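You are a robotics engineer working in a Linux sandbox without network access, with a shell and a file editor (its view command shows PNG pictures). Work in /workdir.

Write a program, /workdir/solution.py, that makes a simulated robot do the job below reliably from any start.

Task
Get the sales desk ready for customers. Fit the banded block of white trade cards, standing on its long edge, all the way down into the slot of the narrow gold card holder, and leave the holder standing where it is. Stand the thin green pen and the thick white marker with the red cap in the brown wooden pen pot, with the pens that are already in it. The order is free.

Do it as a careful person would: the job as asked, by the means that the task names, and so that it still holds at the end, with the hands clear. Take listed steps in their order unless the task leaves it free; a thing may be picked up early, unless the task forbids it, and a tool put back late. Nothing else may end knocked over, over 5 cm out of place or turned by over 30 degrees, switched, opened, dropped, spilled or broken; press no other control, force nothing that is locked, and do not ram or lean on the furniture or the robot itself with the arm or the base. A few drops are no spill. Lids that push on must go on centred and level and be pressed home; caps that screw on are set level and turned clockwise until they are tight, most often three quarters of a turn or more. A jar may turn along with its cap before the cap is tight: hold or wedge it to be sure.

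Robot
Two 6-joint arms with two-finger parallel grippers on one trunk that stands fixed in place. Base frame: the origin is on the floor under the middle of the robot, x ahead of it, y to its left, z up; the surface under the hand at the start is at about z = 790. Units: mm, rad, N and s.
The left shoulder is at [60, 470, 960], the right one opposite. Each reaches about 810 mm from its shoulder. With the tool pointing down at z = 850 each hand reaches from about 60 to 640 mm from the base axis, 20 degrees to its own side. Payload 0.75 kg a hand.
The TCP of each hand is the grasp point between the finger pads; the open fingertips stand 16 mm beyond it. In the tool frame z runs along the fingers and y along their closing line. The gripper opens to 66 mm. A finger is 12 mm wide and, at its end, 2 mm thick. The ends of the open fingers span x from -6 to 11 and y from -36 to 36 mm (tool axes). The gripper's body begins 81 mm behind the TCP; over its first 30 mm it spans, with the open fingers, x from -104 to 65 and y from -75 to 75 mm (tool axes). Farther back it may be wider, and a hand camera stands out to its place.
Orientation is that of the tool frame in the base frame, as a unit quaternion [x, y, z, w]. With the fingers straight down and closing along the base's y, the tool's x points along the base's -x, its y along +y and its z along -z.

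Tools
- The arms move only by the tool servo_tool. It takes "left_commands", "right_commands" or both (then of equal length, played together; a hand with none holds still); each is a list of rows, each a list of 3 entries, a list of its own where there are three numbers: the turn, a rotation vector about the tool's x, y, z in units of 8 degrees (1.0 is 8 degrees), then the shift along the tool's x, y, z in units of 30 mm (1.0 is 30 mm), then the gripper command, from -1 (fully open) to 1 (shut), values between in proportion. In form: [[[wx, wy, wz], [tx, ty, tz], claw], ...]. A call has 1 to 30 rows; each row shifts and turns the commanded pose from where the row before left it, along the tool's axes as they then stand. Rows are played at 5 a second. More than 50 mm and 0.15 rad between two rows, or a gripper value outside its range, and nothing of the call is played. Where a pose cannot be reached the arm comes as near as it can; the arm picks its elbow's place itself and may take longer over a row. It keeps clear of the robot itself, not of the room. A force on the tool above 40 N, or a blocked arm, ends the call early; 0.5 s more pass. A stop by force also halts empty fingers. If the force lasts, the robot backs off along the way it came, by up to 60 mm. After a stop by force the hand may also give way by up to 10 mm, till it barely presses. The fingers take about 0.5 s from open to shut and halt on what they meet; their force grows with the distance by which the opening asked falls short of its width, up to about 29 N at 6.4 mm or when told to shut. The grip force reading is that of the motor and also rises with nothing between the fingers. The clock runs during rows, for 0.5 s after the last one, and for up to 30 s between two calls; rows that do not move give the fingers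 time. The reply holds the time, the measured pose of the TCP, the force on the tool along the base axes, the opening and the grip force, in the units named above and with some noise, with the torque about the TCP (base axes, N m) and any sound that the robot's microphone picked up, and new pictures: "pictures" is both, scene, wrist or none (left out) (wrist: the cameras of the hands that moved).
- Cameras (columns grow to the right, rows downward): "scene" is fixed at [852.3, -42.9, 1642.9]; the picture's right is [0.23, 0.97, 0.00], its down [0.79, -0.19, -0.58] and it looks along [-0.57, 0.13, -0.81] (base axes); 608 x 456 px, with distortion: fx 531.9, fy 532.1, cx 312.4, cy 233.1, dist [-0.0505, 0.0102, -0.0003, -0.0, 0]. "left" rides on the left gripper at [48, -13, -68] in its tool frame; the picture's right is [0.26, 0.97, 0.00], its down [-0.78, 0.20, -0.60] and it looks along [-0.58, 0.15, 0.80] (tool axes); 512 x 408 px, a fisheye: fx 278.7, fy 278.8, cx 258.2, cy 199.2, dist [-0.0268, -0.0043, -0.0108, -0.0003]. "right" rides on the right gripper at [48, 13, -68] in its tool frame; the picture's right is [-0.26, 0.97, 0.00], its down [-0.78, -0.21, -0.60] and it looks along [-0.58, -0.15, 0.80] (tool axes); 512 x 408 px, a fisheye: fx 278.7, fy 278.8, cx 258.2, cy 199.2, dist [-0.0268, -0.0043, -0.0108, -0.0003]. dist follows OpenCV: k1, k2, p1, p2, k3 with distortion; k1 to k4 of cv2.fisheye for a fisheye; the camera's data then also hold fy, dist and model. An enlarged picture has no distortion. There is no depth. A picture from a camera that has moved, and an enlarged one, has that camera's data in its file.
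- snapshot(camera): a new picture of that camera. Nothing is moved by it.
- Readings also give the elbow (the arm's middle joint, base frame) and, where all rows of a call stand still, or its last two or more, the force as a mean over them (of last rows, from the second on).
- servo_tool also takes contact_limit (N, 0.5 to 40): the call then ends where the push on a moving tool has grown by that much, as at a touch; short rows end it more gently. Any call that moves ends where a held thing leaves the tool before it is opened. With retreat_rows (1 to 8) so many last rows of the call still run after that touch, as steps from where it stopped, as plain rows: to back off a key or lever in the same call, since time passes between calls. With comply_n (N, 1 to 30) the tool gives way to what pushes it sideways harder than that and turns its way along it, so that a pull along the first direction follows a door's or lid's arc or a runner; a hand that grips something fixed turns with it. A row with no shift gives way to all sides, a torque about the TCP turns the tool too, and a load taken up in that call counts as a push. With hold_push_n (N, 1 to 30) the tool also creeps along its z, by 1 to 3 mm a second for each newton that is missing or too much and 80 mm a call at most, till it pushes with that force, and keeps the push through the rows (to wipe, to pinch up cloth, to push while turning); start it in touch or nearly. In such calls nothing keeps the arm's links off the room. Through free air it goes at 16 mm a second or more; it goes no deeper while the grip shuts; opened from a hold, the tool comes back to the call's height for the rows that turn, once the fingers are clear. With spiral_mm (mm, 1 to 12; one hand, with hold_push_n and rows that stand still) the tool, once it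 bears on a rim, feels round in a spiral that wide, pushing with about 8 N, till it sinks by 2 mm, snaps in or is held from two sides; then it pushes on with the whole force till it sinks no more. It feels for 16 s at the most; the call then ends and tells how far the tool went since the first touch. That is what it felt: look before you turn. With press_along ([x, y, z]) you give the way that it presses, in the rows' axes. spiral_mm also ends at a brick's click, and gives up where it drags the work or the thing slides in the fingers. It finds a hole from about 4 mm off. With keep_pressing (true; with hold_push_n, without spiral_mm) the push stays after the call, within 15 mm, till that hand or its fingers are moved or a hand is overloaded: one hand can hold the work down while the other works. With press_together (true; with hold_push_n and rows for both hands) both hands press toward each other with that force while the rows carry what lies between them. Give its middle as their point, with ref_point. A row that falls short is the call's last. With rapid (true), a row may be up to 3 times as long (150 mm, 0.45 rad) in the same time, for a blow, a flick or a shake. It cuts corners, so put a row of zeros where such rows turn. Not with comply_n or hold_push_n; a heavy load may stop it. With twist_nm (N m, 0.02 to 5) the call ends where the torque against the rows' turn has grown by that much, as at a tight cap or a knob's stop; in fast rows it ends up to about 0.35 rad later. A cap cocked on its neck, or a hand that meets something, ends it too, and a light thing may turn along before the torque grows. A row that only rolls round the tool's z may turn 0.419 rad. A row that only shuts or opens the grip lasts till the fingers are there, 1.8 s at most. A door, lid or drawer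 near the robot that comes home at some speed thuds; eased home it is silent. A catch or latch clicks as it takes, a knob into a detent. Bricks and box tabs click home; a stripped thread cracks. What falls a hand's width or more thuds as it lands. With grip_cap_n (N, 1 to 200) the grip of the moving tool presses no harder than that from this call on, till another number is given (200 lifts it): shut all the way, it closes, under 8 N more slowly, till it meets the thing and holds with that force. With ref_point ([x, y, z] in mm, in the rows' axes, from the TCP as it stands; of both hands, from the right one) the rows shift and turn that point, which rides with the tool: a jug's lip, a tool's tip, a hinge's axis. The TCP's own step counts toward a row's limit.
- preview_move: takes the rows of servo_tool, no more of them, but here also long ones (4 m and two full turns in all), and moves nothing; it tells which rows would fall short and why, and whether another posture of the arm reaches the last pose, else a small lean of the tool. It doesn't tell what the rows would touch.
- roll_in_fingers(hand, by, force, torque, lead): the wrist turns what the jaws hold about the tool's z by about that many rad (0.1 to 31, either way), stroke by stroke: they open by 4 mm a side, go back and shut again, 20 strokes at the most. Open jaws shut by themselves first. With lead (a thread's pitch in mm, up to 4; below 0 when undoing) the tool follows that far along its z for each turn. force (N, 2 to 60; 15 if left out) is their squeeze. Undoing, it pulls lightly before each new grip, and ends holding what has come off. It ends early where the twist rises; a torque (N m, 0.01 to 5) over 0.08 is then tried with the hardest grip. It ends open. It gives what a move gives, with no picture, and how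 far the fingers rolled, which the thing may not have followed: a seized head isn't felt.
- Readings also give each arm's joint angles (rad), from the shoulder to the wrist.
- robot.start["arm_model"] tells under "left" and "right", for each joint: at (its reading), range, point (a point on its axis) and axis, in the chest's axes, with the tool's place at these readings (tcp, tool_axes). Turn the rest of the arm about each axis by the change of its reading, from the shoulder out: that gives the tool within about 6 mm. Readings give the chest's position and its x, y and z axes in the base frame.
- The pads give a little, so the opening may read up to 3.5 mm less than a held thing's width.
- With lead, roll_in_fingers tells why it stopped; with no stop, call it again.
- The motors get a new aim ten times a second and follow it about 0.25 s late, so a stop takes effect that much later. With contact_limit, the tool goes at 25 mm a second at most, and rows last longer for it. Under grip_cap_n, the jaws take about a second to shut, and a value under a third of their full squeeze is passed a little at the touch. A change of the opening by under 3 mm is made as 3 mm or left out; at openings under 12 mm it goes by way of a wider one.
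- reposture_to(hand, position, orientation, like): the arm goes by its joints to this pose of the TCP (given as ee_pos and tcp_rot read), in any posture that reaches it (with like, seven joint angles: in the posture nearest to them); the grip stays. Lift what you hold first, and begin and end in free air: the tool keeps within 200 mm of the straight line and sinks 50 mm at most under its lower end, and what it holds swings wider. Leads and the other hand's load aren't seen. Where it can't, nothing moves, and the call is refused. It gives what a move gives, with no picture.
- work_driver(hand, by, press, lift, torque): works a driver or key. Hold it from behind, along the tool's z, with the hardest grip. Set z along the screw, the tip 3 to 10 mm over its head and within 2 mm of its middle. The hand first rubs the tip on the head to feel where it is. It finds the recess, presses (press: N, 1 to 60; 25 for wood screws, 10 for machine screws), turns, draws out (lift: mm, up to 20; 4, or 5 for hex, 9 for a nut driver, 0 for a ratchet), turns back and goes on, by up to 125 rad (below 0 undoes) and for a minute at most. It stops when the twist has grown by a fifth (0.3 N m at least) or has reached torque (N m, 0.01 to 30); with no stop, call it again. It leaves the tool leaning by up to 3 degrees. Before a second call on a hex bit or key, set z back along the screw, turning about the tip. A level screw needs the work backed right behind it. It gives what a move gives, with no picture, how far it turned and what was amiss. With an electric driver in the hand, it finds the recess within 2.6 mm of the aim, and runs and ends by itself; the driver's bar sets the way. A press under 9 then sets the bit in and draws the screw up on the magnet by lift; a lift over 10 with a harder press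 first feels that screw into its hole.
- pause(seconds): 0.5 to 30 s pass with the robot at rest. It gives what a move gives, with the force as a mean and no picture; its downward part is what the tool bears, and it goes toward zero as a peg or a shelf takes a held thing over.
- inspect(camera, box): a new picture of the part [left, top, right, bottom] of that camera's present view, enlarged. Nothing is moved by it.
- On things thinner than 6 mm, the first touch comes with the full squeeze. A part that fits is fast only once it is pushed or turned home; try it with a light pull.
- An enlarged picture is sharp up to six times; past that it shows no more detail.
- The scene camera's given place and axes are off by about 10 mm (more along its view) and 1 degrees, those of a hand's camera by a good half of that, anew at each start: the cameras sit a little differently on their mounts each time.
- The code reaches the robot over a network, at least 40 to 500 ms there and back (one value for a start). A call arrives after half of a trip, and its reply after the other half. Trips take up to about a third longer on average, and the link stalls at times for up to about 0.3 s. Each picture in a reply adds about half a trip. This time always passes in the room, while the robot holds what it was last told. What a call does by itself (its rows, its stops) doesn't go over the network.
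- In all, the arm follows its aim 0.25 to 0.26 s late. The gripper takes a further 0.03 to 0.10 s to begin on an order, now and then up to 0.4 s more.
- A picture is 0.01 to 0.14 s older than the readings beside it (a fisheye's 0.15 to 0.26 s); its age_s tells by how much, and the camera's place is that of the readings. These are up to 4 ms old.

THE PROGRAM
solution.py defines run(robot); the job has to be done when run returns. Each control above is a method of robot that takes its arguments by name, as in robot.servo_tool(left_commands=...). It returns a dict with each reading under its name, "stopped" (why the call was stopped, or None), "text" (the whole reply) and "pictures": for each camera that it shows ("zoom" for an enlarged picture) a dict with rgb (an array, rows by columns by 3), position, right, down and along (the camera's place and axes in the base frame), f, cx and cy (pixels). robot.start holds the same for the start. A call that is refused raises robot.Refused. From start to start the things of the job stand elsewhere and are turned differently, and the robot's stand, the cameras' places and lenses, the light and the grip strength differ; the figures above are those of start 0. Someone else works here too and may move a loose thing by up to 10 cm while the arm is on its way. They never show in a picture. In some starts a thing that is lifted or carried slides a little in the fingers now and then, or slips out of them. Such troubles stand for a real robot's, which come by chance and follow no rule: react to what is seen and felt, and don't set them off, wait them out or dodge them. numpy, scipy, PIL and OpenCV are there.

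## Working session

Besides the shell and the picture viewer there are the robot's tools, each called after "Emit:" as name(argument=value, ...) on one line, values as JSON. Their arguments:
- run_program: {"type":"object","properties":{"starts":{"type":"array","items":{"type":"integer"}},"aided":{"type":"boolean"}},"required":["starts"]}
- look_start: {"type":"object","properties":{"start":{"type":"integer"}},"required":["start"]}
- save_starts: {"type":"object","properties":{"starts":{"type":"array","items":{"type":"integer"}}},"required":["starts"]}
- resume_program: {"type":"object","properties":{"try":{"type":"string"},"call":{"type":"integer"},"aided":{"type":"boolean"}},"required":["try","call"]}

Start 0 reads:
t: 0.0
left_ee_pos: [368.5, 199.0, 1031.0]
left_tcp_rot: [0.0, 1.0, 0.004, -0.004]
left_ft_force: [0.2, -0.5, 0.9]
left_ft_torque: [0.02, 0.01, 0.03]
left_finger_gap: 65.9
left_grip_force: 0.1
left_joint angles: [0.721, 0.183, 0.0, 1.433, -0.002, 1.538, 0.721]
left_elbow: [144.9, 394.8, 1243.9]
right_ee_pos: [326.1, -138.5, 1031.0]
right_tcp_rot: [0.0, 1.0, -0.004, -0.004]
right_ft_force: [0.5, -0.3, 0.5]
right_ft_torque: [-0.01, -0.02, -0.03]
right_finger_gap: 65.9
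right_grip_force: 0.0
right_joint angles: [0.895, 0.236, 0.0, 1.36, 0.002, 1.56, 0.894]
right_elbow: [139.8, -369.9, 1238.0]
chest position: [-0.0, -0.2, 960.1]
chest axes: [[1.0, 0.0, 0.0], [0.0, 1.0, 0.0], [0.0, 0.0, 1.0]]
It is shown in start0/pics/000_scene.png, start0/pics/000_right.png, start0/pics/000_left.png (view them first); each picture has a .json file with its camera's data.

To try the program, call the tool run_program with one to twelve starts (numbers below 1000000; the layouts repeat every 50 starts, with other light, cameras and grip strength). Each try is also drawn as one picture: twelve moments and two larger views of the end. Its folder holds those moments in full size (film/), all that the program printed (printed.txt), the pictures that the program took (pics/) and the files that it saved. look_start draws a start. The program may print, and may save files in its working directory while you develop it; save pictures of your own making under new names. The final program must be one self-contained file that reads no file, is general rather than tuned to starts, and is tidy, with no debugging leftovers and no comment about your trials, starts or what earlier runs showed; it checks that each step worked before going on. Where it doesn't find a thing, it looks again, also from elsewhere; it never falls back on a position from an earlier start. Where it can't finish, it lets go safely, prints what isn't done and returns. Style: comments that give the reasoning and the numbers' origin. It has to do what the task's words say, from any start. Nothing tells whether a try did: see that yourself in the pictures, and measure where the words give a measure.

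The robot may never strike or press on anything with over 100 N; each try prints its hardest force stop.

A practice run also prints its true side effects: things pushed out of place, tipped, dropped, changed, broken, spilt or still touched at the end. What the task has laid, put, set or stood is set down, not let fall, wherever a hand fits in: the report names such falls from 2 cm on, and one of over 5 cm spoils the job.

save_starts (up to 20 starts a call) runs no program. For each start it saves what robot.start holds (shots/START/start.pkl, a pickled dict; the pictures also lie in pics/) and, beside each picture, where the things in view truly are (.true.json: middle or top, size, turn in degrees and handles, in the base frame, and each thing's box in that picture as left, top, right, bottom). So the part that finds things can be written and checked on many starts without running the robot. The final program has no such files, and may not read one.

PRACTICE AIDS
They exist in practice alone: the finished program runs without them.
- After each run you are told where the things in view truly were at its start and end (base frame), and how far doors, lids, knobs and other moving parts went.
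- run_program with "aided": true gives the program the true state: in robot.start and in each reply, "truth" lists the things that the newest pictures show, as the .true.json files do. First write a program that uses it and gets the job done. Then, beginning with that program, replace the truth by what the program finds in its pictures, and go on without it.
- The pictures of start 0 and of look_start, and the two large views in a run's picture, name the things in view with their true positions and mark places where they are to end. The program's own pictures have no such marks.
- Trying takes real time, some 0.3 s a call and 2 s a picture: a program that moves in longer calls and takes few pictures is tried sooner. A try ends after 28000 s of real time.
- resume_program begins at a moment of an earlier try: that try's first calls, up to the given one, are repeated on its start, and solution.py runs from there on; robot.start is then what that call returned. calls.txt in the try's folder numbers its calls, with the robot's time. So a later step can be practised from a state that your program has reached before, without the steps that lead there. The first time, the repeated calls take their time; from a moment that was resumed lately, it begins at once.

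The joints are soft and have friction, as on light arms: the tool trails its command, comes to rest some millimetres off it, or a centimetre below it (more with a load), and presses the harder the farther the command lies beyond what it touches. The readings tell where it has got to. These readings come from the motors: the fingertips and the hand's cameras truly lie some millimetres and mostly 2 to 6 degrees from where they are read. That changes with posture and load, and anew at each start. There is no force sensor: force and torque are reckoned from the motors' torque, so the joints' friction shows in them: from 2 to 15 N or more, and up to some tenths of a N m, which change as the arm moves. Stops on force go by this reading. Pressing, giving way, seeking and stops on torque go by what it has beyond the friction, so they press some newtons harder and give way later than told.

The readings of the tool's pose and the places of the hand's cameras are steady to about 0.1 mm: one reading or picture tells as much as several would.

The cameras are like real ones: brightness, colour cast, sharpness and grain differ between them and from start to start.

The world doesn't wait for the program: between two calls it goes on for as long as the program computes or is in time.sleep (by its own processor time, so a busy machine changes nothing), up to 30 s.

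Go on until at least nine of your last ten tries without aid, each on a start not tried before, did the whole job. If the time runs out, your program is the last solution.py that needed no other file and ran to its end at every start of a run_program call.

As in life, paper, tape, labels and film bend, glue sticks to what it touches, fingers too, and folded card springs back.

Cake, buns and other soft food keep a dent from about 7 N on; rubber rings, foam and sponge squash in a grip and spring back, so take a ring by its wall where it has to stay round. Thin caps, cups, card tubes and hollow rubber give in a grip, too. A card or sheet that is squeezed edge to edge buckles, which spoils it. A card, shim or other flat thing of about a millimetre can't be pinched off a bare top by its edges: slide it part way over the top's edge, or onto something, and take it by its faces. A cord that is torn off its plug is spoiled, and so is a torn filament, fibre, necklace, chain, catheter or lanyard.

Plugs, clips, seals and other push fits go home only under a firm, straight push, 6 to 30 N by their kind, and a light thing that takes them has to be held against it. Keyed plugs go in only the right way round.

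```bash
cd /workdir; ls -laR . | head -60; cat start0/pics/*.json; nproc; free -g; python3 -c "import cv2, scipy, numpy; print(cv2.__version__, scipy.__version__, numpy.__version__)"; pip list 2>/dev/null
```

```text
.:
total 16
drwxr-xr-x  4 agent agent 4096 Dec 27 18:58 .
drwxr-xr-x 22 root  root  4096 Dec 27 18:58 ..
drwxr-xr-x  2 agent agent 4096 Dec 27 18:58 pics
drwxr-xr-x  3 agent agent 4096 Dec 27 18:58 start0

./pics:
total 8
drwxr-xr-x 2 agent agent 4096 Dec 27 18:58 .
drwxr-xr-x 4 agent agent 4096 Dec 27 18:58 ..

./start0:
total 12
drwxr-xr-x 3 agent agent 4096 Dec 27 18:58 .
drwxr-xr-x 4 agent agent 4096 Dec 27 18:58 ..
drwxr-xr-x 2 agent agent 4096 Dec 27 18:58 pics

./start0/pics:
total 988
drwxr-xr-x 2 agent agent   4096 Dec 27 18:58 .
drwxr-xr-x 3 agent agent   4096 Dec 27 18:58 ..
-rw-r--r-- 1 agent agent    268 Jan  1  1970 000_left.json
-rw-r--r-- 1 agent agent 315405 Jan  1  1970 000_left.png
-rw-r--r-- 1 agent agent    278 Jan  1  1970 000_right.json
-rw-r--r-- 1 agent agent 297815 Jan  1  1970 000_right.png
-rw-r--r-- 1 agent agent    270 Jan  1  1970 000_scene.json
-rw-r--r-- 1 agent agent 369363 Jan  1  1970 000_scene.png
{"position": [322.2, 185.7, 1098.3], "right": [-0.255, 0.9669, 0.0098], "down": [0.781, 0.2, 0.5916], "along": [0.57, 0.1585, -0.8062], "f": 278.7, "cx": 258.2, "cy": 199.2, "fy": 278.8, "dist": [-0.0268, -0.0043, -0.0108, -0.0003], "model": "fisheye", "age_s": 0.205}{"position": [278.9, -124.7, 1099.3], "right": [0.2564, 0.9665, -0.0117], "down": [0.7811, -0.2001, 0.5915], "along": [0.5694, -0.1607, -0.8063], "f": 278.7, "cx": 258.2, "cy": 199.2, "fy": 278.8, "dist": [-0.0268, -0.0043, -0.0108, -0.0003], "model": "fisheye", "age_s": 0.181}{"position": [852.3, -42.9, 1642.9], "right": [0.2306, 0.973, 0.0], "down": [0.7921, -0.1877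, -0.5808], "along": [-0.5651, 0.1339, -0.814], "f": 531.9, "cx": 312.4, "cy": 233.1, "fy": 532.1, "dist": [-0.0505, 0.0102, -0.0003, -0.0, 0], "model": "radial", "age_s": 0.044}2
               total        used        free      shared  buff/cache   available
Mem:               3           0           3           0           0           3
Swap:              0           0           0
4.12.0 1.16.1 2.3.5
```

View /workdir/start0/pics/000_scene.png

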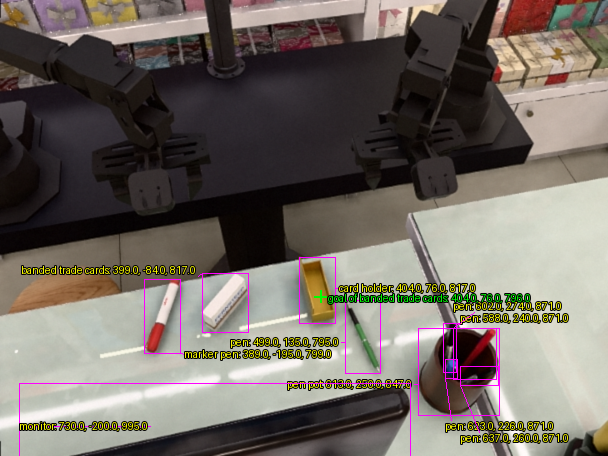

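View /workdir/start0/pics/000_right.png

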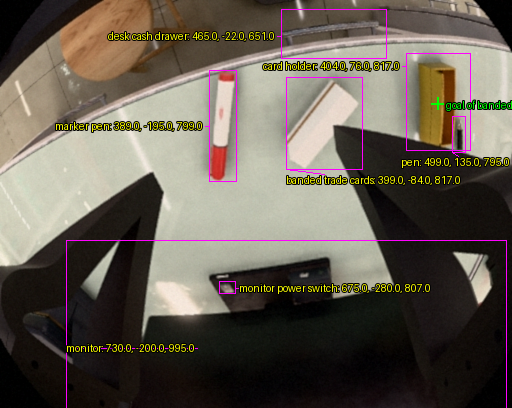

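View /workdir/start0/pics/000_left.png

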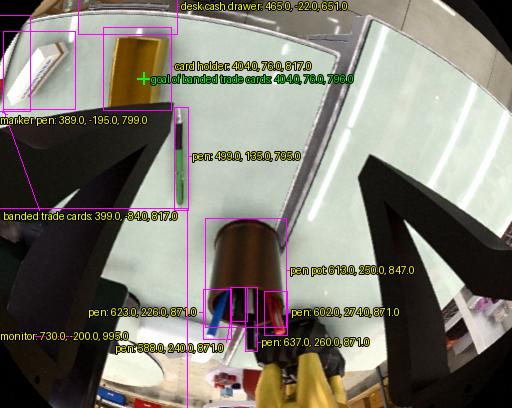

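Emit:
save_starts(starts=[0,1,2,3,4,5,6,7,8,9,10,11,12,13,14,15,16,17,18,19])

```text
shots/0: start.pkl, pics/000_scene.true.json, pics/000_right.true.json, pics/000_left.true.json
shots/1: start.pkl, pics/000_scene.true.json, pics/000_right.true.json, pics/000_left.true.json
shots/2: start.pkl, pics/000_scene.true.json, pics/000_right.true.json, pics/000_left.true.json
shots/3: start.pkl, pics/000_scene.true.json, pics/000_right.true.json, pics/000_left.true.json
shots/4: start.pkl, pics/000_scene.true.json, pics/000_right.true.json, pics/000_left.true.json
shots/5: start.pkl, pics/000_scene.true.json, pics/000_right.true.json, pics/000_left.true.json
shots/6: start.pkl, pics/000_scene.true.json, pics/000_right.true.json, pics/000_left.true.json
shots/7: start.pkl, pics/000_scene.true.json, pics/000_right.true.json, pics/000_left.true.json
shots/8: start.pkl, pics/000_scene.true.json, pics/000_right.true.json, pics/000_left.true.json
shots/9: start.pkl, pics/000_scene.true.json, pics/000_right.true.json, pics/000_left.true.json
shots/10: start.pkl, pics/000_scene.true.json, pics/000_right.true.json, pics/000_left.true.json
shots/11: start.pkl, pics/000_scene.true.json, pics/000_right.true.json, pics/000_left.true.json
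shots/12: start.pkl, pics/000_scene.true.json, pics/000_right.true.json, pics/000_left.true.json
shots/13: start.pkl, pics/000_scene.true.json, pics/000_right.true.json, pics/000_left.true.json
shots/14: start.pkl, pics/000_scene.true.json, pics/000_right.true.json, pics/000_left.true.json
shots/15: start.pkl, pics/000_scene.true.json, pics/000_right.true.json, pics/000_left.true.json
shots/16: start.pkl, pics/000_scene.true.json, pics/000_right.true.json, pics/000_left.true.json
shots/17: start.pkl, pics/000_scene.true.json, pics/000_right.true.json, pics/000_left.true.json
shots/18: start.pkl, pics/000_scene.true.json, pics/000_right.true.json, pics/000_left.true.json
shots/19: start.pkl, pics/000_scene.true.json, pics/000_right.true.json, pics/000_left.true.json
```

```bash
cd /workdir; ls -R shots/0; cat shots/0/pics/000_scene.true.json; echo; python3 -c "
import pickle
d=pickle.load(open('shots/0/start.pkl','rb'))
for k,v in d.items():
    if k=='pictures':
        for c,p in v.items():
            print(c,{a:(b if a!='rgb' else b.shape) for a,b in p.items()})
    else: print(k,repr(v))
"
```

```text
shots/0:
pics
start.pkl

shots/0/pics:
000_left.json
000_left.png
000_left.true.json
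000_right.json
000_right.png
000_right.true.json
000_scene.json
000_scene.png
000_scene.true.json
{"time_s": 0.0, "things": [{"name": "banded trade cards", "centre": [399.0, -84.0, 817.0], "size": [90.0, 20.0, 54.0], "yaw": 134.0, "tilt": 0, "foot_top_z": [790.0, 844.0], "box": [202, 273, 248, 332]}, {"name": "card holder", "centre": [404.0, 76.0, 817.0], "size": [105.0, 40.0, 55.0], "yaw": -180.0, "tilt": 0, "foot_top_z": [790.0, 845.0], "box": [299, 257, 335, 323]}, {"name": "pen", "centre": [499.0, 135.0, 795.0], "size": [142.0, 12.0, 10.0], "yaw": -172.0, "tilt": 0, "foot_top_z": [790.0, 800.0], "box": [345, 300, 380, 373]}, {"name": "marker pen", "centre": [389.0, -195.0, 799.0], "size": [135.0, 20.0, 18.0], "yaw": -22.0, "tilt": 0, "foot_top_z": [790.0, 808.0], "box": [144, 279, 180, 353]}, {"name": "pen", "centre": [588.0, 240.0, 871.0], "size": [11.0, 11.0, 150.0], "yaw": -157.0, "tilt": 11, "foot_top_z": [796.0, 945.0], "box": [443, 323, 456, 372]}, {"name": "pen", "centre": [602.0, 274.0, 871.0], "size": [11.0, 11.0, 150.0], "yaw": 113.0, "tilt": 11, "foot_top_z": [796.0, 945.0], "box": [453, 328, 496, 379]}, {"name": "pen", "centre": [623.0, 226.0, 871.0], "size": [11.0, 11.0, 150.0], "yaw": -67.0, "tilt": 11, "foot_top_z": [796.0, 945.0], "box": [445, 359, 457, 378]}, {"name": "pen pot", "centre": [613.0, 250.0, 847.0], "size": [96.0, 96.0, 115.0], "yaw": 90.0, "tilt": 0, "foot_top_z": [790.0, 905.0], "box": [418, 328, 499, 415]}, {"name": "pen", "centre": [637.0, 260.0, 871.0], "size": [11.0, 11.0, 150.0], "yaw": 23.0, "tilt": 11, "foot_top_z": [796.0, 945.0], "box": [460, 366, 498, 385]}, {"name": "monitor", "centre": [730.0, -200.0, 995.0], "size": [550.0, 160.0, 410.0], "yaw": -90.0, "tilt": 0, "foot_top_z": [790.0, 1200.0], "box": [19, 383, 410, 470]}, {"name":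 "desk cash drawer", "centre": [465.0, -22.0, 651.0], "handles": [[308.0, -22.0, 685.0]], "moves": "slides", "axis": [-1.0, 0.0, 0.0], "now": 0.0, "shut_open": [0.0, 304.0]}, {"name": "monitor power switch", "centre": [675.0, -280.0, 807.0], "handles": [[664.0, -280.0, 812.0]], "moves": "turns", "axis": [0.0, -1.0, 0.0], "pivot": [675.0, -280.0, 805.0], "now": -7.0, "shut_open": [-7.0, 7.0]}]}
stopped None
text 't: 0.0\nleft_ee_pos: [368.5, 199.0, 1031.0]\nleft_tcp_rot: [0.0, 1.0, 0.004, -0.004]\nleft_ft_force: [0.2, -0.5, 0.9]\nleft_ft_torque: [0.02, 0.01, 0.03]\nleft_finger_gap: 65.9\nleft_grip_force: 0.1\nleft_joint angles: [0.721, 0.183, 0.0, 1.433, -0.002, 1.538, 0.721]\nleft_elbow: [144.9, 394.8, 1243.9]\nright_ee_pos: [326.1, -138.5, 1031.0]\nright_tcp_rot: [0.0, 1.0, -0.004, -0.004]\nright_ft_force: [0.5, -0.3, 0.5]\nright_ft_torque: [-0.01, -0.02, -0.03]\nright_finger_gap: 65.9\nright_grip_force: 0.0\nright_joint angles: [0.895, 0.236, 0.0, 1.36, 0.002, 1.56, 0.894]\nright_elbow: [139.8, -369.9, 1238.0]\nchest position: [-0.0, -0.2, 960.1]\nchest axes: [[1.0, 0.0, 0.0], [0.0, 1.0, 0.0], [0.0, 0.0, 1.0]]'
t 0.0
left_ee_pos [368.5, 199.0, 1031.0]
left_tcp_rot [0.0, 1.0, 0.004, -0.004]
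left_ft_force [0.2, -0.5, 0.9]
left_ft_torque [0.02, 0.01, 0.03]
left_finger_gap 65.9
left_grip_force 0.1
left_joint angles [0.721, 0.183, 0.0, 1.433, -0.002, 1.538, 0.721]
left_elbow [144.9, 394.8, 1243.9]
right_ee_pos [326.1, -138.5, 1031.0]
right_tcp_rot [0.0, 1.0, -0.004, -0.004]
right_ft_force [0.5, -0.3, 0.5]
right_ft_torque [-0.01, -0.02, -0.03]
right_finger_gap 65.9
right_grip_force 0.0
right_joint angles [0.895, 0.236, 0.0, 1.36, 0.002, 1.56, 0.894]
right_elbow [139.8, -369.9, 1238.0]
chest position [-0.0, -0.2, 960.1]
chest axes [[1.0, 0.0, 0.0], [0.0, 1.0, 0.0], [0.0, 0.0, 1.0]]
scene {'position': array([ 852.3,  -42.9, 1642.9]), 'right': array([0.2306, 0.973 , 0.    ]), 'down': array([ 0.7921, -0.1877, -0.5808]), 'along': array([-0.5651,  0.1339, -0.814 ]), 'f': 531.9, 'cx': 312.4, 'cy': 233.1, 'fy': 532.1, 'dist': array([-0.0505,  0.0102, -0.0003, -0.    ,  0.    ]), 'model': 'radial', 'age_s': 0.044, 'rgb': (456, 608, 3)}
right {'position': array([ 278.9, -124.7, 1099.3]), 'right': array([ 0.2564,  0.9665, -0.0117]), 'down': array([ 0.7811, -0.2001,  0.5915]), 'along': array([ 0.5694, -0.1607, -0.8063]), 'f': 278.7, 'cx': 258.2, 'cy': 199.2, 'fy': 278.8, 'dist': array([-0.0268, -0.0043, -0.0108, -0.0003]), 'model': 'fisheye', 'age_s': 0.181, 'rgb': (408, 512, 3)}
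left {'position': array([ 322.2,  185.7, 1098.3]), 'right': array([-0.255 ,  0.9669,  0.0098]), 'down': array([0.781 , 0.2   , 0.5916]), 'along': array([ 0.57  ,  0.1585, -0.8062]), 'f': 278.7, 'cx': 258.2, 'cy': 199.2, 'fy': 278.8, 'dist': array([-0.0268, -0.0043, -0.0108, -0.0003]), 'model': 'fisheye', 'age_s': 0.205, 'rgb': (408, 512, 3)}
arm_model {'left': {'at': [0.72169, 0.18291, 0.0, 1.43239, -0.00105, 1.53798, 0.71995], 'range': [[-3.05433, 3.05433], [-1.81514, 1.22173], [0.0, 0.0], [0.03491, 3.10669], [-3.05433, 3.05433], [-1.8326, 2.19911], [-3.05433, 3.05433]], 'point': [[60.0, 470.0, -48.0], [60.0, 470.0, 0.0], [60.0, 470.0, 0.0], [144.9, 395.3, 284.2], [294.9, 263.3, 275.2], [369.9, 197.3, 270.8], [369.1, 198.2, 166.1]], 'axis': [[0.0, 0.0, -1.0], [0.6606, 0.7507, 0.0], [0.0, 0.0, 0.0], [0.6606, 0.7507, 0.0], [-0.75, 0.6599, 0.0446], [0.6606, 0.7507, 0.001], [0.0082, -0.0085, 0.9999]], 'slides': [False, False, False, False, False, False, False], 'tcp': [368.4, 199.0, 71.1], 'tool_axes': [[-1.0, 0.0009, 0.0074], [0.0009, 1.0, 0.0085], [-0.0074, 0.0085, -0.9999]]}, 'right': {'at': [0.89466, 0.23492, 0.0, 1.35926, 0.00105, 1.56032, 0.89378], 'range': [[-3.05433, 3.05433], [-1.81514, 1.22173], [0.0, 0.0], [0.03491, 3.10669], [-3.05433, 3.05433], [-1.8326, 2.19911], [-3.05433, 3.05433]], 'point': [[60.0, -470.0, -48.1], [60.0, -470.0, 0.0], [60.0, -470.0, 0.0], [139.9, -370.4, 277.9], [265.1, -214.4, 273.3], [327.6, -136.5, 270.9], [326.7, -137.4, 166.2]], 'axis': [[0.0, 0.0, 1.0], [-0.7799, 0.6258, 0.0], [0.0, 0.0, 0.0], [-0.7799, 0.6258, 0.0], [0.6257, 0.7797, -0.0233], [-0.7799, 0.6259, 0.001], [-0.0088, -0.0094, -0.9999]], 'slides': [False, False, False, False, False, False, False], 'tcp': [326.0, -138.3, 71.2], 'tool_axes': [[-1.0, 0.0001, 0.008], [0.0, 1.0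, -0.0094], [-0.008, -0.0094, -0.9999]]}}
```

Emit:
save_starts(starts=[20,21,22,23,24,25,26,27,28,29])

```text
shots/20: start.pkl, pics/000_scene.true.json, pics/000_right.true.json, pics/000_left.true.json
shots/21: start.pkl, pics/000_scene.true.json, pics/000_right.true.json, pics/000_left.true.json
shots/22: start.pkl, pics/000_scene.true.json, pics/000_right.true.json, pics/000_left.true.json
shots/23: start.pkl, pics/000_scene.true.json, pics/000_right.true.json, pics/000_left.true.json
shots/24: start.pkl, pics/000_scene.true.json, pics/000_right.true.json, pics/000_left.true.json
shots/25: start.pkl, pics/000_scene.true.json, pics/000_right.true.json, pics/000_left.true.json
shots/26: start.pkl, pics/000_scene.true.json, pics/000_right.true.json, pics/000_left.true.json
shots/27: start.pkl, pics/000_scene.true.json, pics/000_right.true.json, pics/000_left.true.json
shots/28: start.pkl, pics/000_scene.true.json, pics/000_right.true.json, pics/000_left.true.json
shots/29: start.pkl, pics/000_scene.true.json, pics/000_right.true.json, pics/000_left.true.json
```

```bash
cd /workdir; mkdir -p dev; cat > dev/mont.py <<'E'
import pickle,sys,numpy as np
from PIL import Image, ImageDraw
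def mont(ims,cols,out,labels=None):
    w=max(i.shape[1] for i in ims);h=max(i.shape[0] for i in ims)
    rows=(len(ims)+cols-1)//cols
    M=Image.new('RGB',(w*cols,h*rows))
    d=ImageDraw.Draw(M)
    for k,i in enumerate(ims):
        M.paste(Image.fromarray(i),((k%cols)*w,(k//cols)*h))
        if labels: d.text(((k%cols)*w+3,(k//cols)*h+3),str(labels[k]),fill=(0,255,0))
    M.save(out)
if __name__=='__main__':
    cam=sys.argv[1];a,b=int(sys.argv[2]),int(sys.argv[3])
    ims=[pickle.load(open(f'shots/{s}/start.pkl','rb'))[cam]['rgb'] for s in range(a,b)]
    mont(ims,3,'dev/m.png',list(range(a,b)))
E
python3 dev/mont.py scene 0 9; cp dev/m.png dev/m0.png;python3 dev/mont.py scene 9 18; cp dev/m.png dev/m1.png
python3 - <<'E'
import json,glob,pickle
for s in range(20):
    T={}
    for c in ['scene','left','right']:
        for t in json.load(open(f'shots/{s}/pics/000_{c}.true.json'))['things']:
            T[(t['name'],tuple(t['centre']))]=t
    d=pickle.load(open(f'shots/{s}/start.pkl','rb'))
    print('==',s,d['left_ee_pos'],d['right_ee_pos'],d['chest position'],d['scene']['position'])
    for k,t in sorted(T.items()):
        if 'size' in t: print('   ',t['name'],t['centre'],t['size'],t['yaw'],t['tilt'],t['foot_top_z'])
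E
```

```text
Traceback (most recent call last):
  File "/workdir/dev/mont.py", line 14, in <module>
    ims=[pickle.load(open(f'shots/{s}/start.pkl','rb'))[cam]['rgb'] for s in range(a,b)]
         ~~~~~~~~~~~~~~~~~~~~~~~~~~~~~~~~~~~~~~~~~~~~~~^^^^^
KeyError: 'scene'
cp: cannot stat 'dev/m.png': No such file or directory
Traceback (most recent call last):
  File "/workdir/dev/mont.py", line 14, in <module>
    ims=[pickle.load(open(f'shots/{s}/start.pkl','rb'))[cam]['rgb'] for s in range(a,b)]
         ~~~~~~~~~~~~~~~~~~~~~~~~~~~~~~~~~~~~~~~~~~~~~~^^^^^
KeyError: 'scene'
cp: cannot stat 'dev/m.png': No such file or directory
Traceback (most recent call last):
  File "<stdin>", line 8, in <module>
KeyError: 'scene'
```

```bash
cd /workdir; sed -i "s/'rb'))\[cam\]/'rb'))['pictures'][cam]/" dev/mont.py
python3 dev/mont.py scene 0 9; cp dev/m.png dev/m0.png;python3 dev/mont.py scene 9 18; cp dev/m.png dev/m1.png;python3 dev/mont.py scene 18 30; cp dev/m.png dev/m2.png
python3 - <<'E'
import json,glob,pickle
for s in range(30):
    T={}
    for c in ['scene','left','right']:
        for t in json.load(open(f'shots/{s}/pics/000_{c}.true.json'))['things']:
            T[(t['name'],tuple(t['centre']))]=t
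    d=pickle.load(open(f'shots/{s}/start.pkl','rb'))
    print('==',s,d['left_ee_pos'],d['right_ee_pos'],d['chest position'],d['pictures']['scene']['position'])
    n=0
    for k,t in sorted(T.items()):
        if t['name']=='pen' and t['size'][2]>100: n+=1;continue
        if 'size' in t: print('   ',t['name'],[int(x) for x in t['centre']],[int(x) for x in t['size']],t['yaw'],t['tilt'] or '')
    print('    pens in pot',n)
E
```

```text
== 0 [368.5, 199.0, 1031.0] [326.1, -138.5, 1031.0] [-0.0, -0.2, 960.1] [ 852.3  -42.9 1642.9]
    banded trade cards [399, -84, 817] [90, 20, 54] 134.0 
    card holder [404, 76, 817] [105, 40, 55] -180.0 
    marker pen [389, -195, 799] [135, 20, 18] -22.0 
    monitor [730, -200, 995] [550, 160, 410] -90.0 
    pen [499, 135, 795] [142, 12, 10] -172.0 
    pen pot [613, 250, 847] [96, 96, 115] 90.0 
    pens in pot 4
== 1 [330.9, 126.7, 1056.4] [271.3, -102.4, 1058.6] [-0.0, 0.0, 959.8] [ 871.5  371.4 1586.2]
    banded trade cards [398, -157, 817] [90, 20, 54] 83.0 
    card holder [404, 122, 817] [105, 40, 55] 163.0 
    marker pen [516, -266, 799] [135, 20, 18] -166.0 
    pen [535, 160, 795] [142, 12, 10] 79.0 
    pen pot [613, 300, 847] [96, 96, 115] 90.0 
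    pens in pot 4
== 2 [331.7, 123.6, 1030.6] [265.4, -117.6, 1076.0] [-0.0, -0.1, 960.0] [ 351.3 -821.8 1422.6]
    banded trade cards [475, -193, 817] [90, 20, 54] 132.0 
    card holder [573, -12, 817] [105, 40, 55] -157.0 
    marker pen [582, -394, 799] [135, 20, 18] 19.0 
    pen [567, 101, 795] [142, 12, 10] -159.0 
    pen pot [663, 250, 847] [96, 96, 115] 90.0 
    pens in pot 4
== 3 [358.1, 216.5, 1030.9] [279.0, -80.5, 1084.9] [-0.1, -0.1, 960.1] [ 634.7 -587.9 1454.7]
    banded trade cards [397, -23, 817] [90, 20, 54] 116.0 
    card holder [559, 80, 817] [105, 40, 55] 46.0 
    marker pen [513, -191, 799] [135, 20, 18] 149.0 
    pen [440, 158, 795] [142, 12, 10] -1.0 
    pen pot [613, 250, 847] [96, 96, 115] 90.0 
    pens in pot 4
== 4 [342.2, 92.0, 1029.6] [310.3, -170.9, 1105.4] [0.1, 0.0, 959.9] [ 619.2 -629.9 1537.9]
    banded trade cards [387, -39, 817] [90, 20, 54] -117.0 
    card holder [548, -150, 817] [105, 40, 55] 63.0 
    marker pen [449, -270, 799] [135, 20, 18] 86.0 
    monitor [730, -250, 995] [550, 160, 410] -90.0 
    pen [365, 156, 795] [142, 12, 10] 118.0 
    pen pot [612, 200, 847] [96, 96, 115] 90.0 
    pens in pot 4Traceback (most recent call last):
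  File "<stdin>", line 6, in <module>
KeyError: 'centre'
```

View /workdir/dev/m0.png

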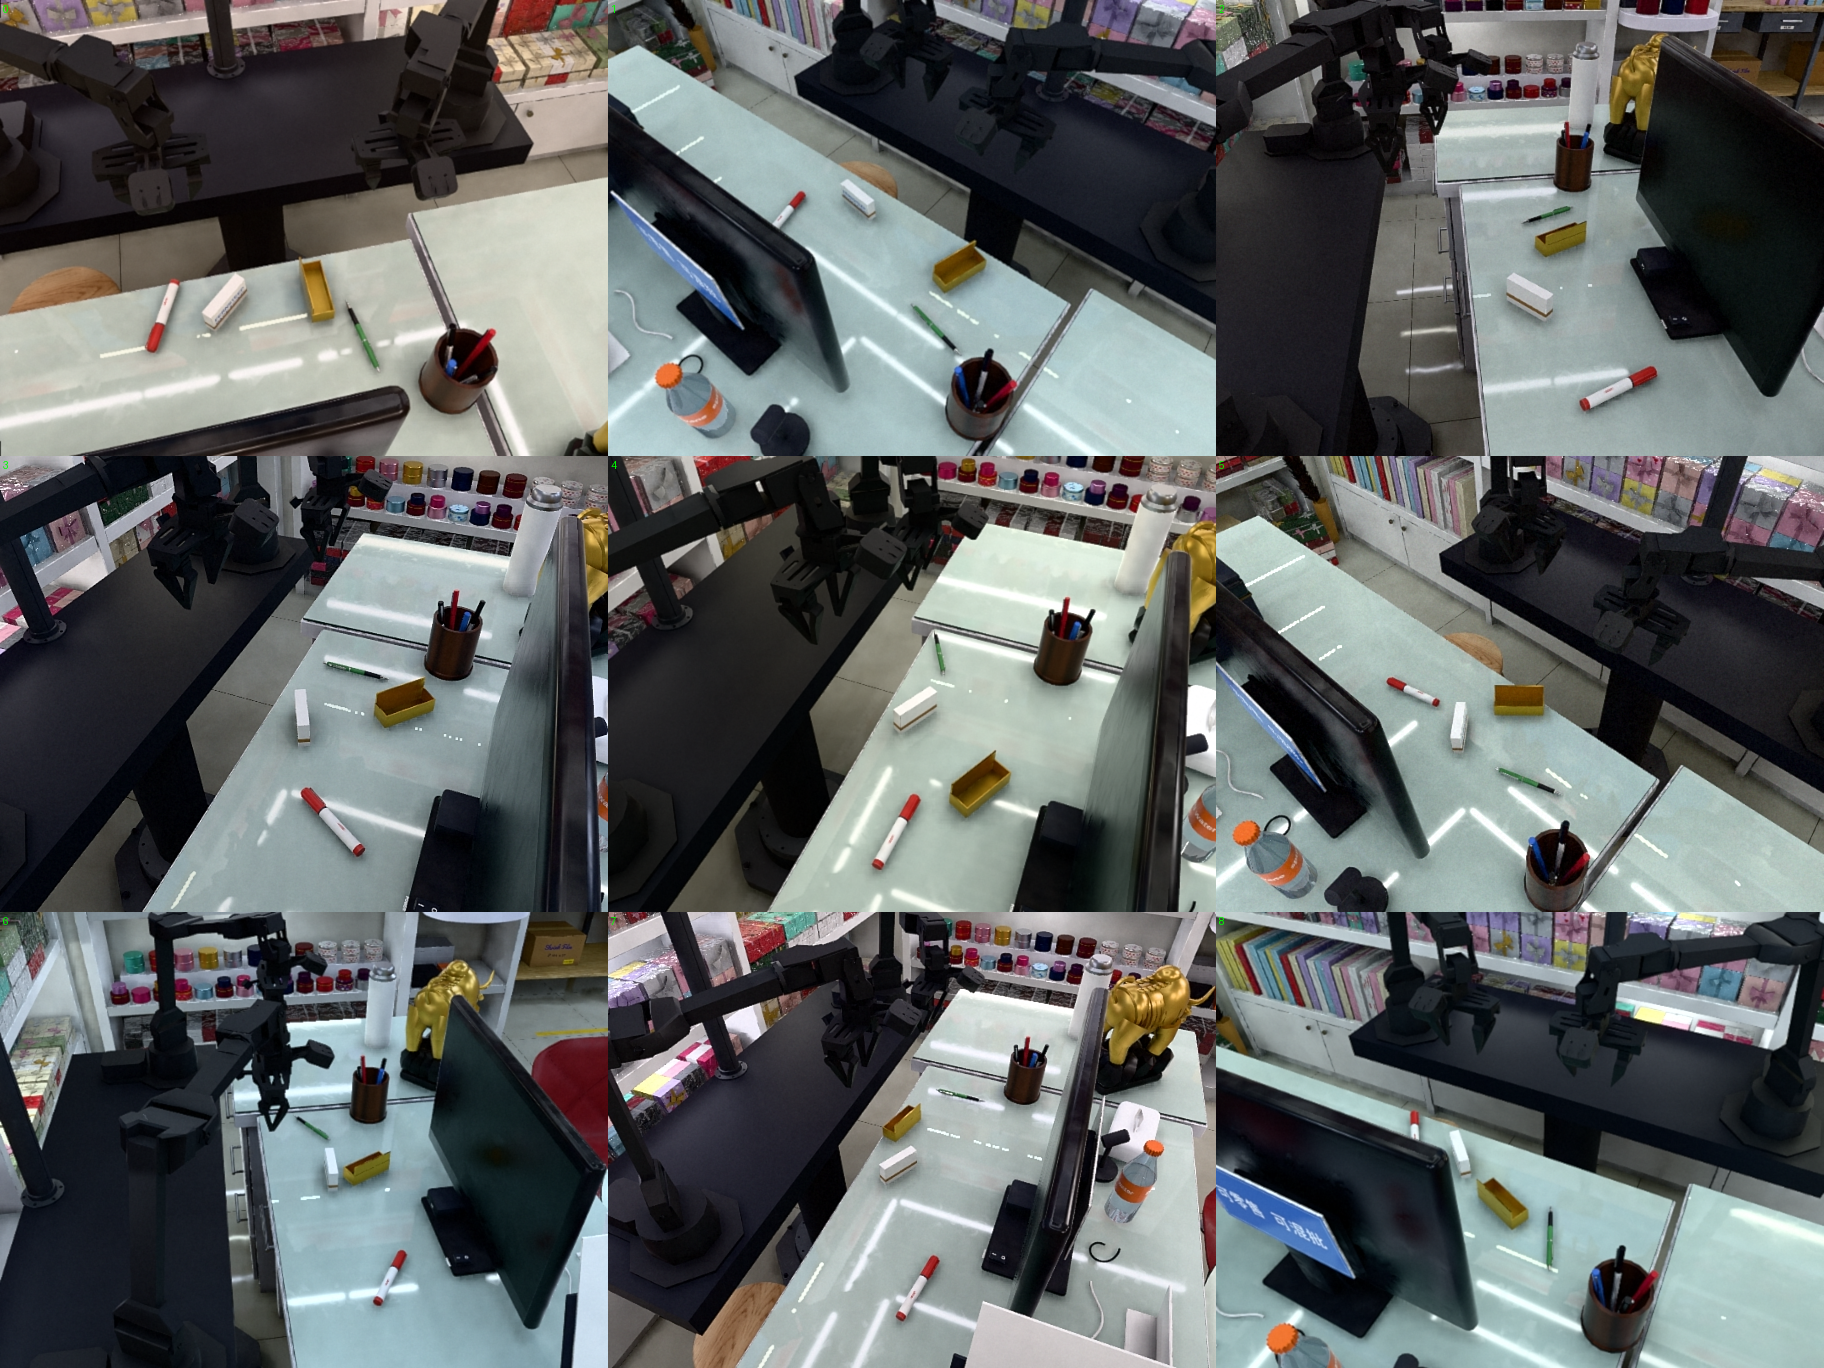

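View /workdir/dev/m1.png

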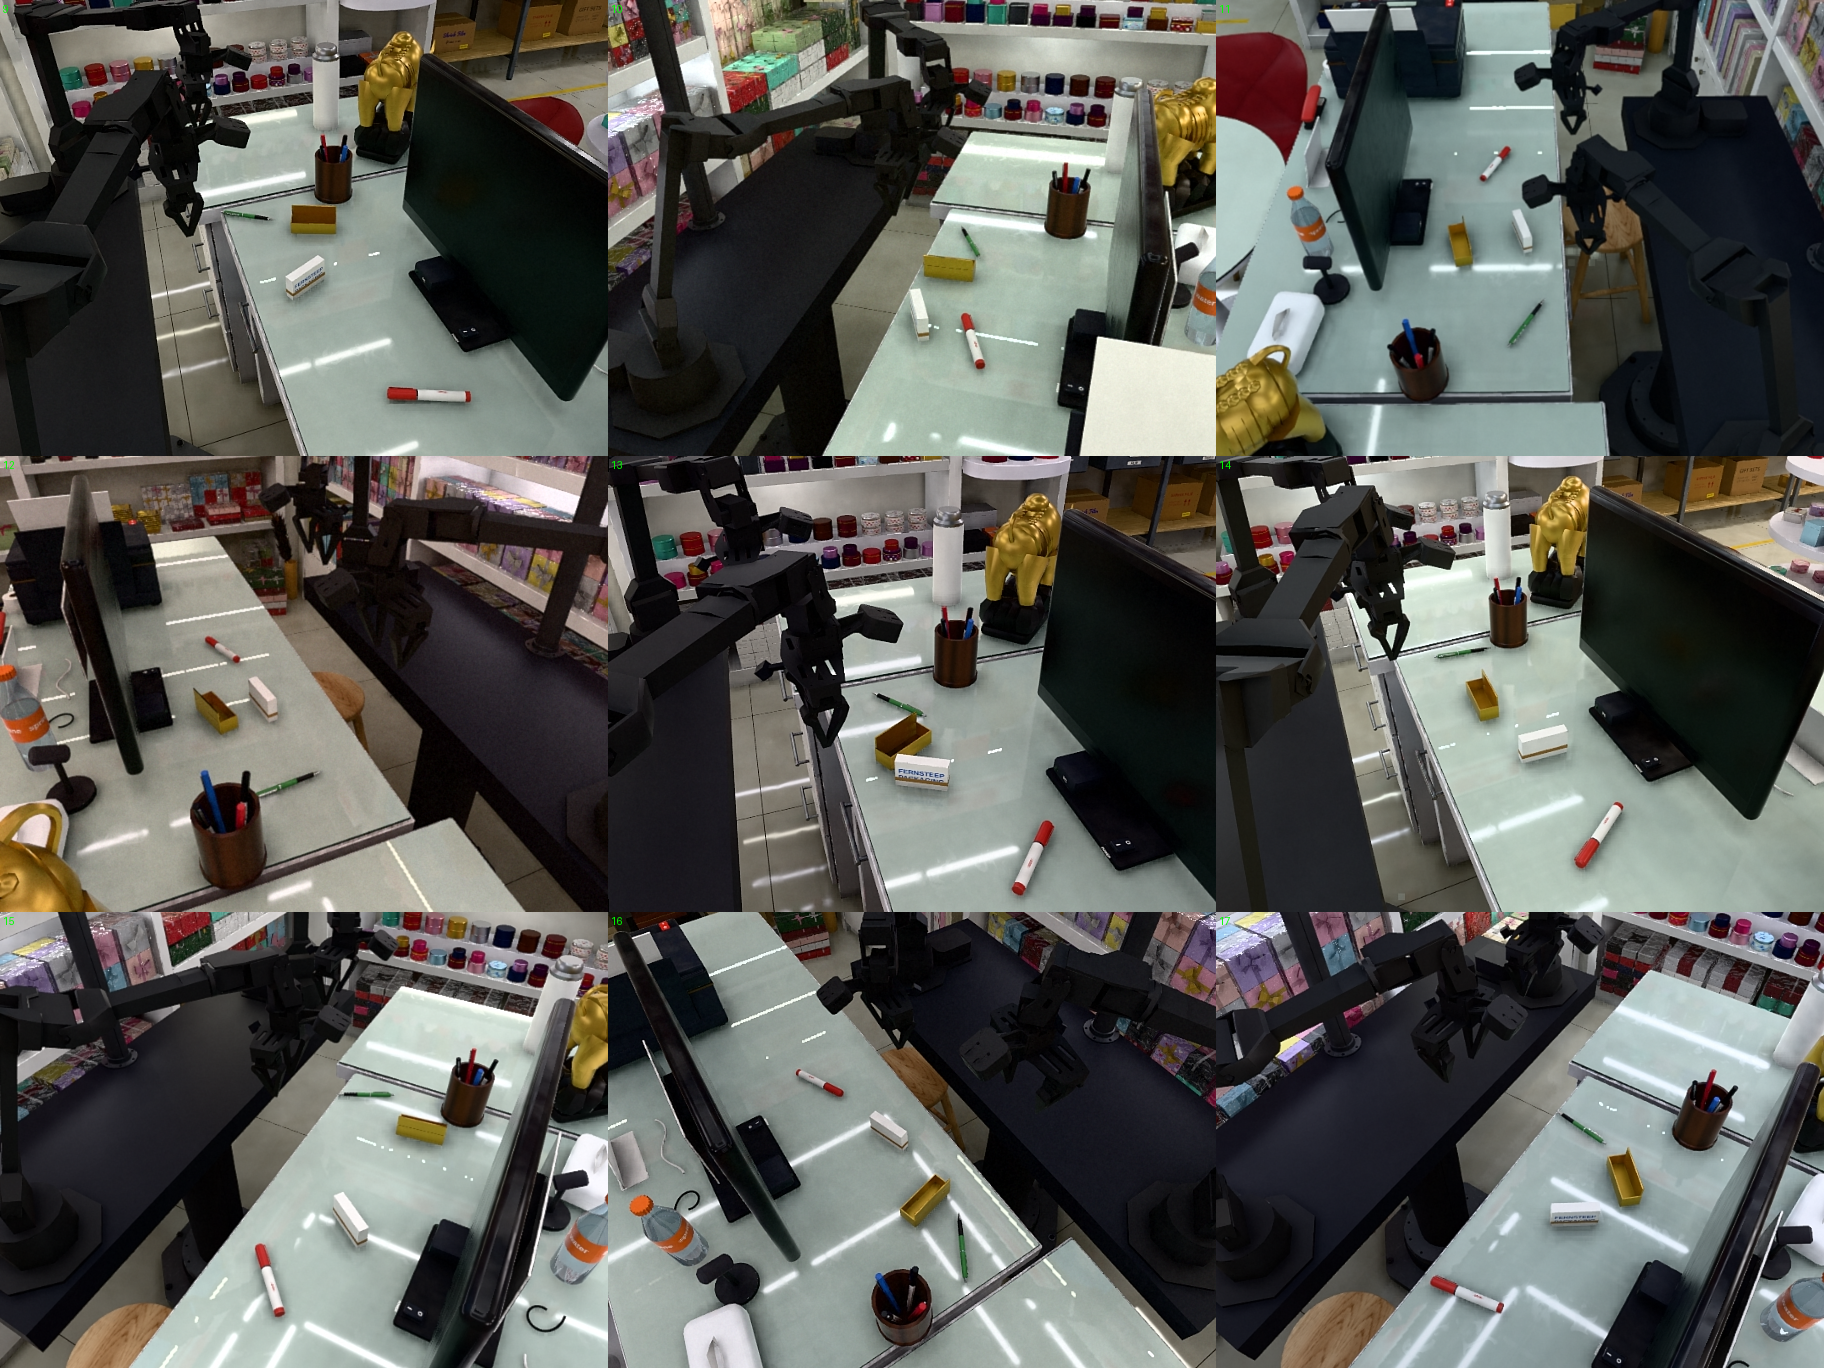

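```bash
cd /workdir; cat > dev/truth.py <<'E'
import json,pickle
def load(s):
    return pickle.load(open(f'/workdir/shots/{s}/start.pkl','rb'))
def truth(s):
    T={}
    for c in ['scene','left','right']:
        for t in json.load(open(f'/workdir/shots/{s}/pics/000_{c}.true.json'))['things']:
            if 'centre' in t: T[(t['name'],tuple(t['centre']))]=t
    R={'potpens':[]}
    for t in T.values():
        n=t['name']
        if n=='pen' and t['size'][2]>100: R['potpens'].append(t)
        else: R[n]=t
    return R
E
python3 - <<'E'
import sys;sys.path.insert(0,'dev')
from truth import *
for s in range(30):
    T=truth(s);d=load(s)
    f=lambda n:(f"{int(T[n]['centre'][0])},{int(T[n]['centre'][1])}@{T[n].get('yaw',0):.0f}" if n in T else '-').ljust(15)
    print(str(s).ljust(2),'cards',f('banded trade cards'),'hold',f('card holder'),'mark',f('marker pen'),'pen',f('pen'),'pot',f('pen pot'),'mon',f('monitor'),len(T['potpens']),T['pen pot']['foot_top_z'],[int(x) for x in d['pictures']['scene']['position']], set(T)-{'banded trade cards','card holder','marker pen','pen','pen pot','monitor','potpens','desk cash drawer','monitor power switch'} or '')
for s in range(8):
    T=truth(s);p=T['pen pot']['centre']
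    print([(t['centre'][0]-p[0],t['centre'][1]-p[1],t['yaw'],t['tilt'],t['foot_top_z'][1]) for t in T['potpens']])
E
cat shots/5/pics/000_scene.true.json
```

```text
0  cards 399,-84@134     hold 404,76@-180     mark 389,-195@-22    pen 499,135@-172    pot 613,250@90      mon 730,-200@-90    4 [790.0, 905.0] [852, -42, 1642] 
1  cards 398,-157@83     hold 404,122@163     mark 516,-266@-166   pen 535,160@79      pot 613,300@90      mon -               4 [790.0, 905.0] [871, 371, 1586] 
2  cards 475,-193@132    hold 573,-12@-157    mark 582,-394@19     pen 567,101@-159    pot 663,250@90      mon -               4 [790.0, 905.0] [351, -821, 1422] 
3  cards 397,-23@116     hold 559,80@46       mark 513,-191@149    pen 440,158@-1      pot 613,250@90      mon -               4 [790.0, 905.0] [634, -587, 1454] 
4  cards 387,-39@-117    hold 548,-150@63     mark 449,-270@86     pen 365,156@118     pot 612,200@90      mon 730,-250@-90    4 [790.0, 905.0] [619, -629, 1537] 
5  cards 552,-134@-141   hold 420,-89@130     mark 543,-294@-78    pen 546,45@107      pot 663,200@90      mon -               4 [790.0, 905.0] [877, 331, 1575] 
6  cards 418,10@-94      hold 503,16@-154     mark 479,-295@54     pen 404,205@123     pot 563,250@90      mon 680,-200@-90    4 [790.0, 905.0] [206, -976, 1694] 
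7  cards 360,-141@-119   hold 308,3@-105      mark 505,-387@82     pen 408,171@0       pot 563,250@90      mon 680,-200@-90    4 [790.0, 905.0] [627, -727, 1539] 
8  cards 417,-98@45      hold 484,36@-113     mark 387,-236@-143   pen 507,147@-157    pot 613,300@90      mon 730,-150@-90    4 [790.0, 905.0] [967, 331, 1517] 
9  cards 487,0@25        hold 566,177@-22     mark 595,-315@158    pen 428,275@-34     pot 662,300@90      mon -               4 [790.0, 905.0] [273, -695, 1514] 
10 cards 378,-175@-63    hold 392,1@-177      mark 487,-197@115    pen 408,131@120     pot 613,250@90      mon 730,-200@-90    4 [790.0, 905.0] [657, -989, 1534] 
11 cards 468,-111@-72    hold 612,-82@104     mark 537,-365@-119   pen 457,125@-124    pot 663,250@90      mon 780,-200@-90    4 [790.0, 905.0] [448, 787, 1855] 
12 cards 467,-78@-80     hold 564,-85@-73     mark 495,-336@-69    pen 493,144@-174    pot 613,250@90      mon 730,-200@-90    4 [790.0, 905.0] [659, 654, 1389] 
{"time_s": 0.0, "things": [{"name": "banded trade cards", "centre": [552.0, -134.0, 817.0], "size": [90.0, 20.0, 54.0], "yaw": -141.0, "tilt": 0, "foot_top_z": [790.0, 844.0], "box": [234, 246, 252, 298]}, {"name": "card holder", "centre": [420.0, -89.0, 817.0], "size": [105.0, 40.0, 55.0], "yaw": 130.0, "tilt": 0, "foot_top_z": [790.0, 845.0], "box": [278, 229, 328, 259]}, {"name": "pen", "centre": [546.0, 45.0, 795.0], "size": [142.0, 12.0, 10.0], "yaw": 107.0, "tilt": 0, "foot_top_z": [790.0, 800.0], "box": [279, 311, 347, 339]}, {"name": "pen pot", "top": [663.0, 200.0, 796.0], "size": [56.0, 56.0], "yaw": 90.0}, {"name": "marker pen", "centre": [543.0, -294.0, 799.0], "size": [135.0, 20.0, 18.0], "yaw": -78.0, "tilt": 0, "foot_top_z": [790.0, 808.0], "box": [170, 221, 224, 251]}, {"name": "pen", "centre": [638.0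, 190.0, 871.0], "size": [11.0, 11.0, 150.0], "yaw": -157.0, "tilt": 11, "foot_top_z": [796.0, 945.0], "box": [338, 364, 354, 420]}, {"name": "pen", "centre": [652.0, 224.0, 871.0], "size": [11.0, 11.0, 150.0], "yaw": 113.0, "tilt": 11, "foot_top_z": [796.0, 945.0], "box": [343, 396, 374, 430]}, {"name": "pen", "centre": [673.0, 176.0, 871.0], "size": [11.0, 11.0, 150.0], "yaw": -67.0, "tilt": 11, "foot_top_z": [796.0, 945.0], "box": [312, 381, 332, 425]}, {"name": "pen pot", "centre": [663.0, 200.0, 847.0], "size": [96.0, 96.0, 115.0], "yaw": 90.0, "tilt": 0, "foot_top_z": [790.0, 905.0], "box": [308, 373, 373, 459]}, {"name": "pen", "centre": [687.0, 210.0, 871.0], "size": [11.0, 11.0, 150.0], "yaw": 23.0, "tilt": 11, "foot_top_z": [796.0, 945.0], "box": [332, 415, 341, 430]}]}Traceback (most recent call last):
  File "<stdin>", line 6, in <module>
KeyError: 'pen pot'
```

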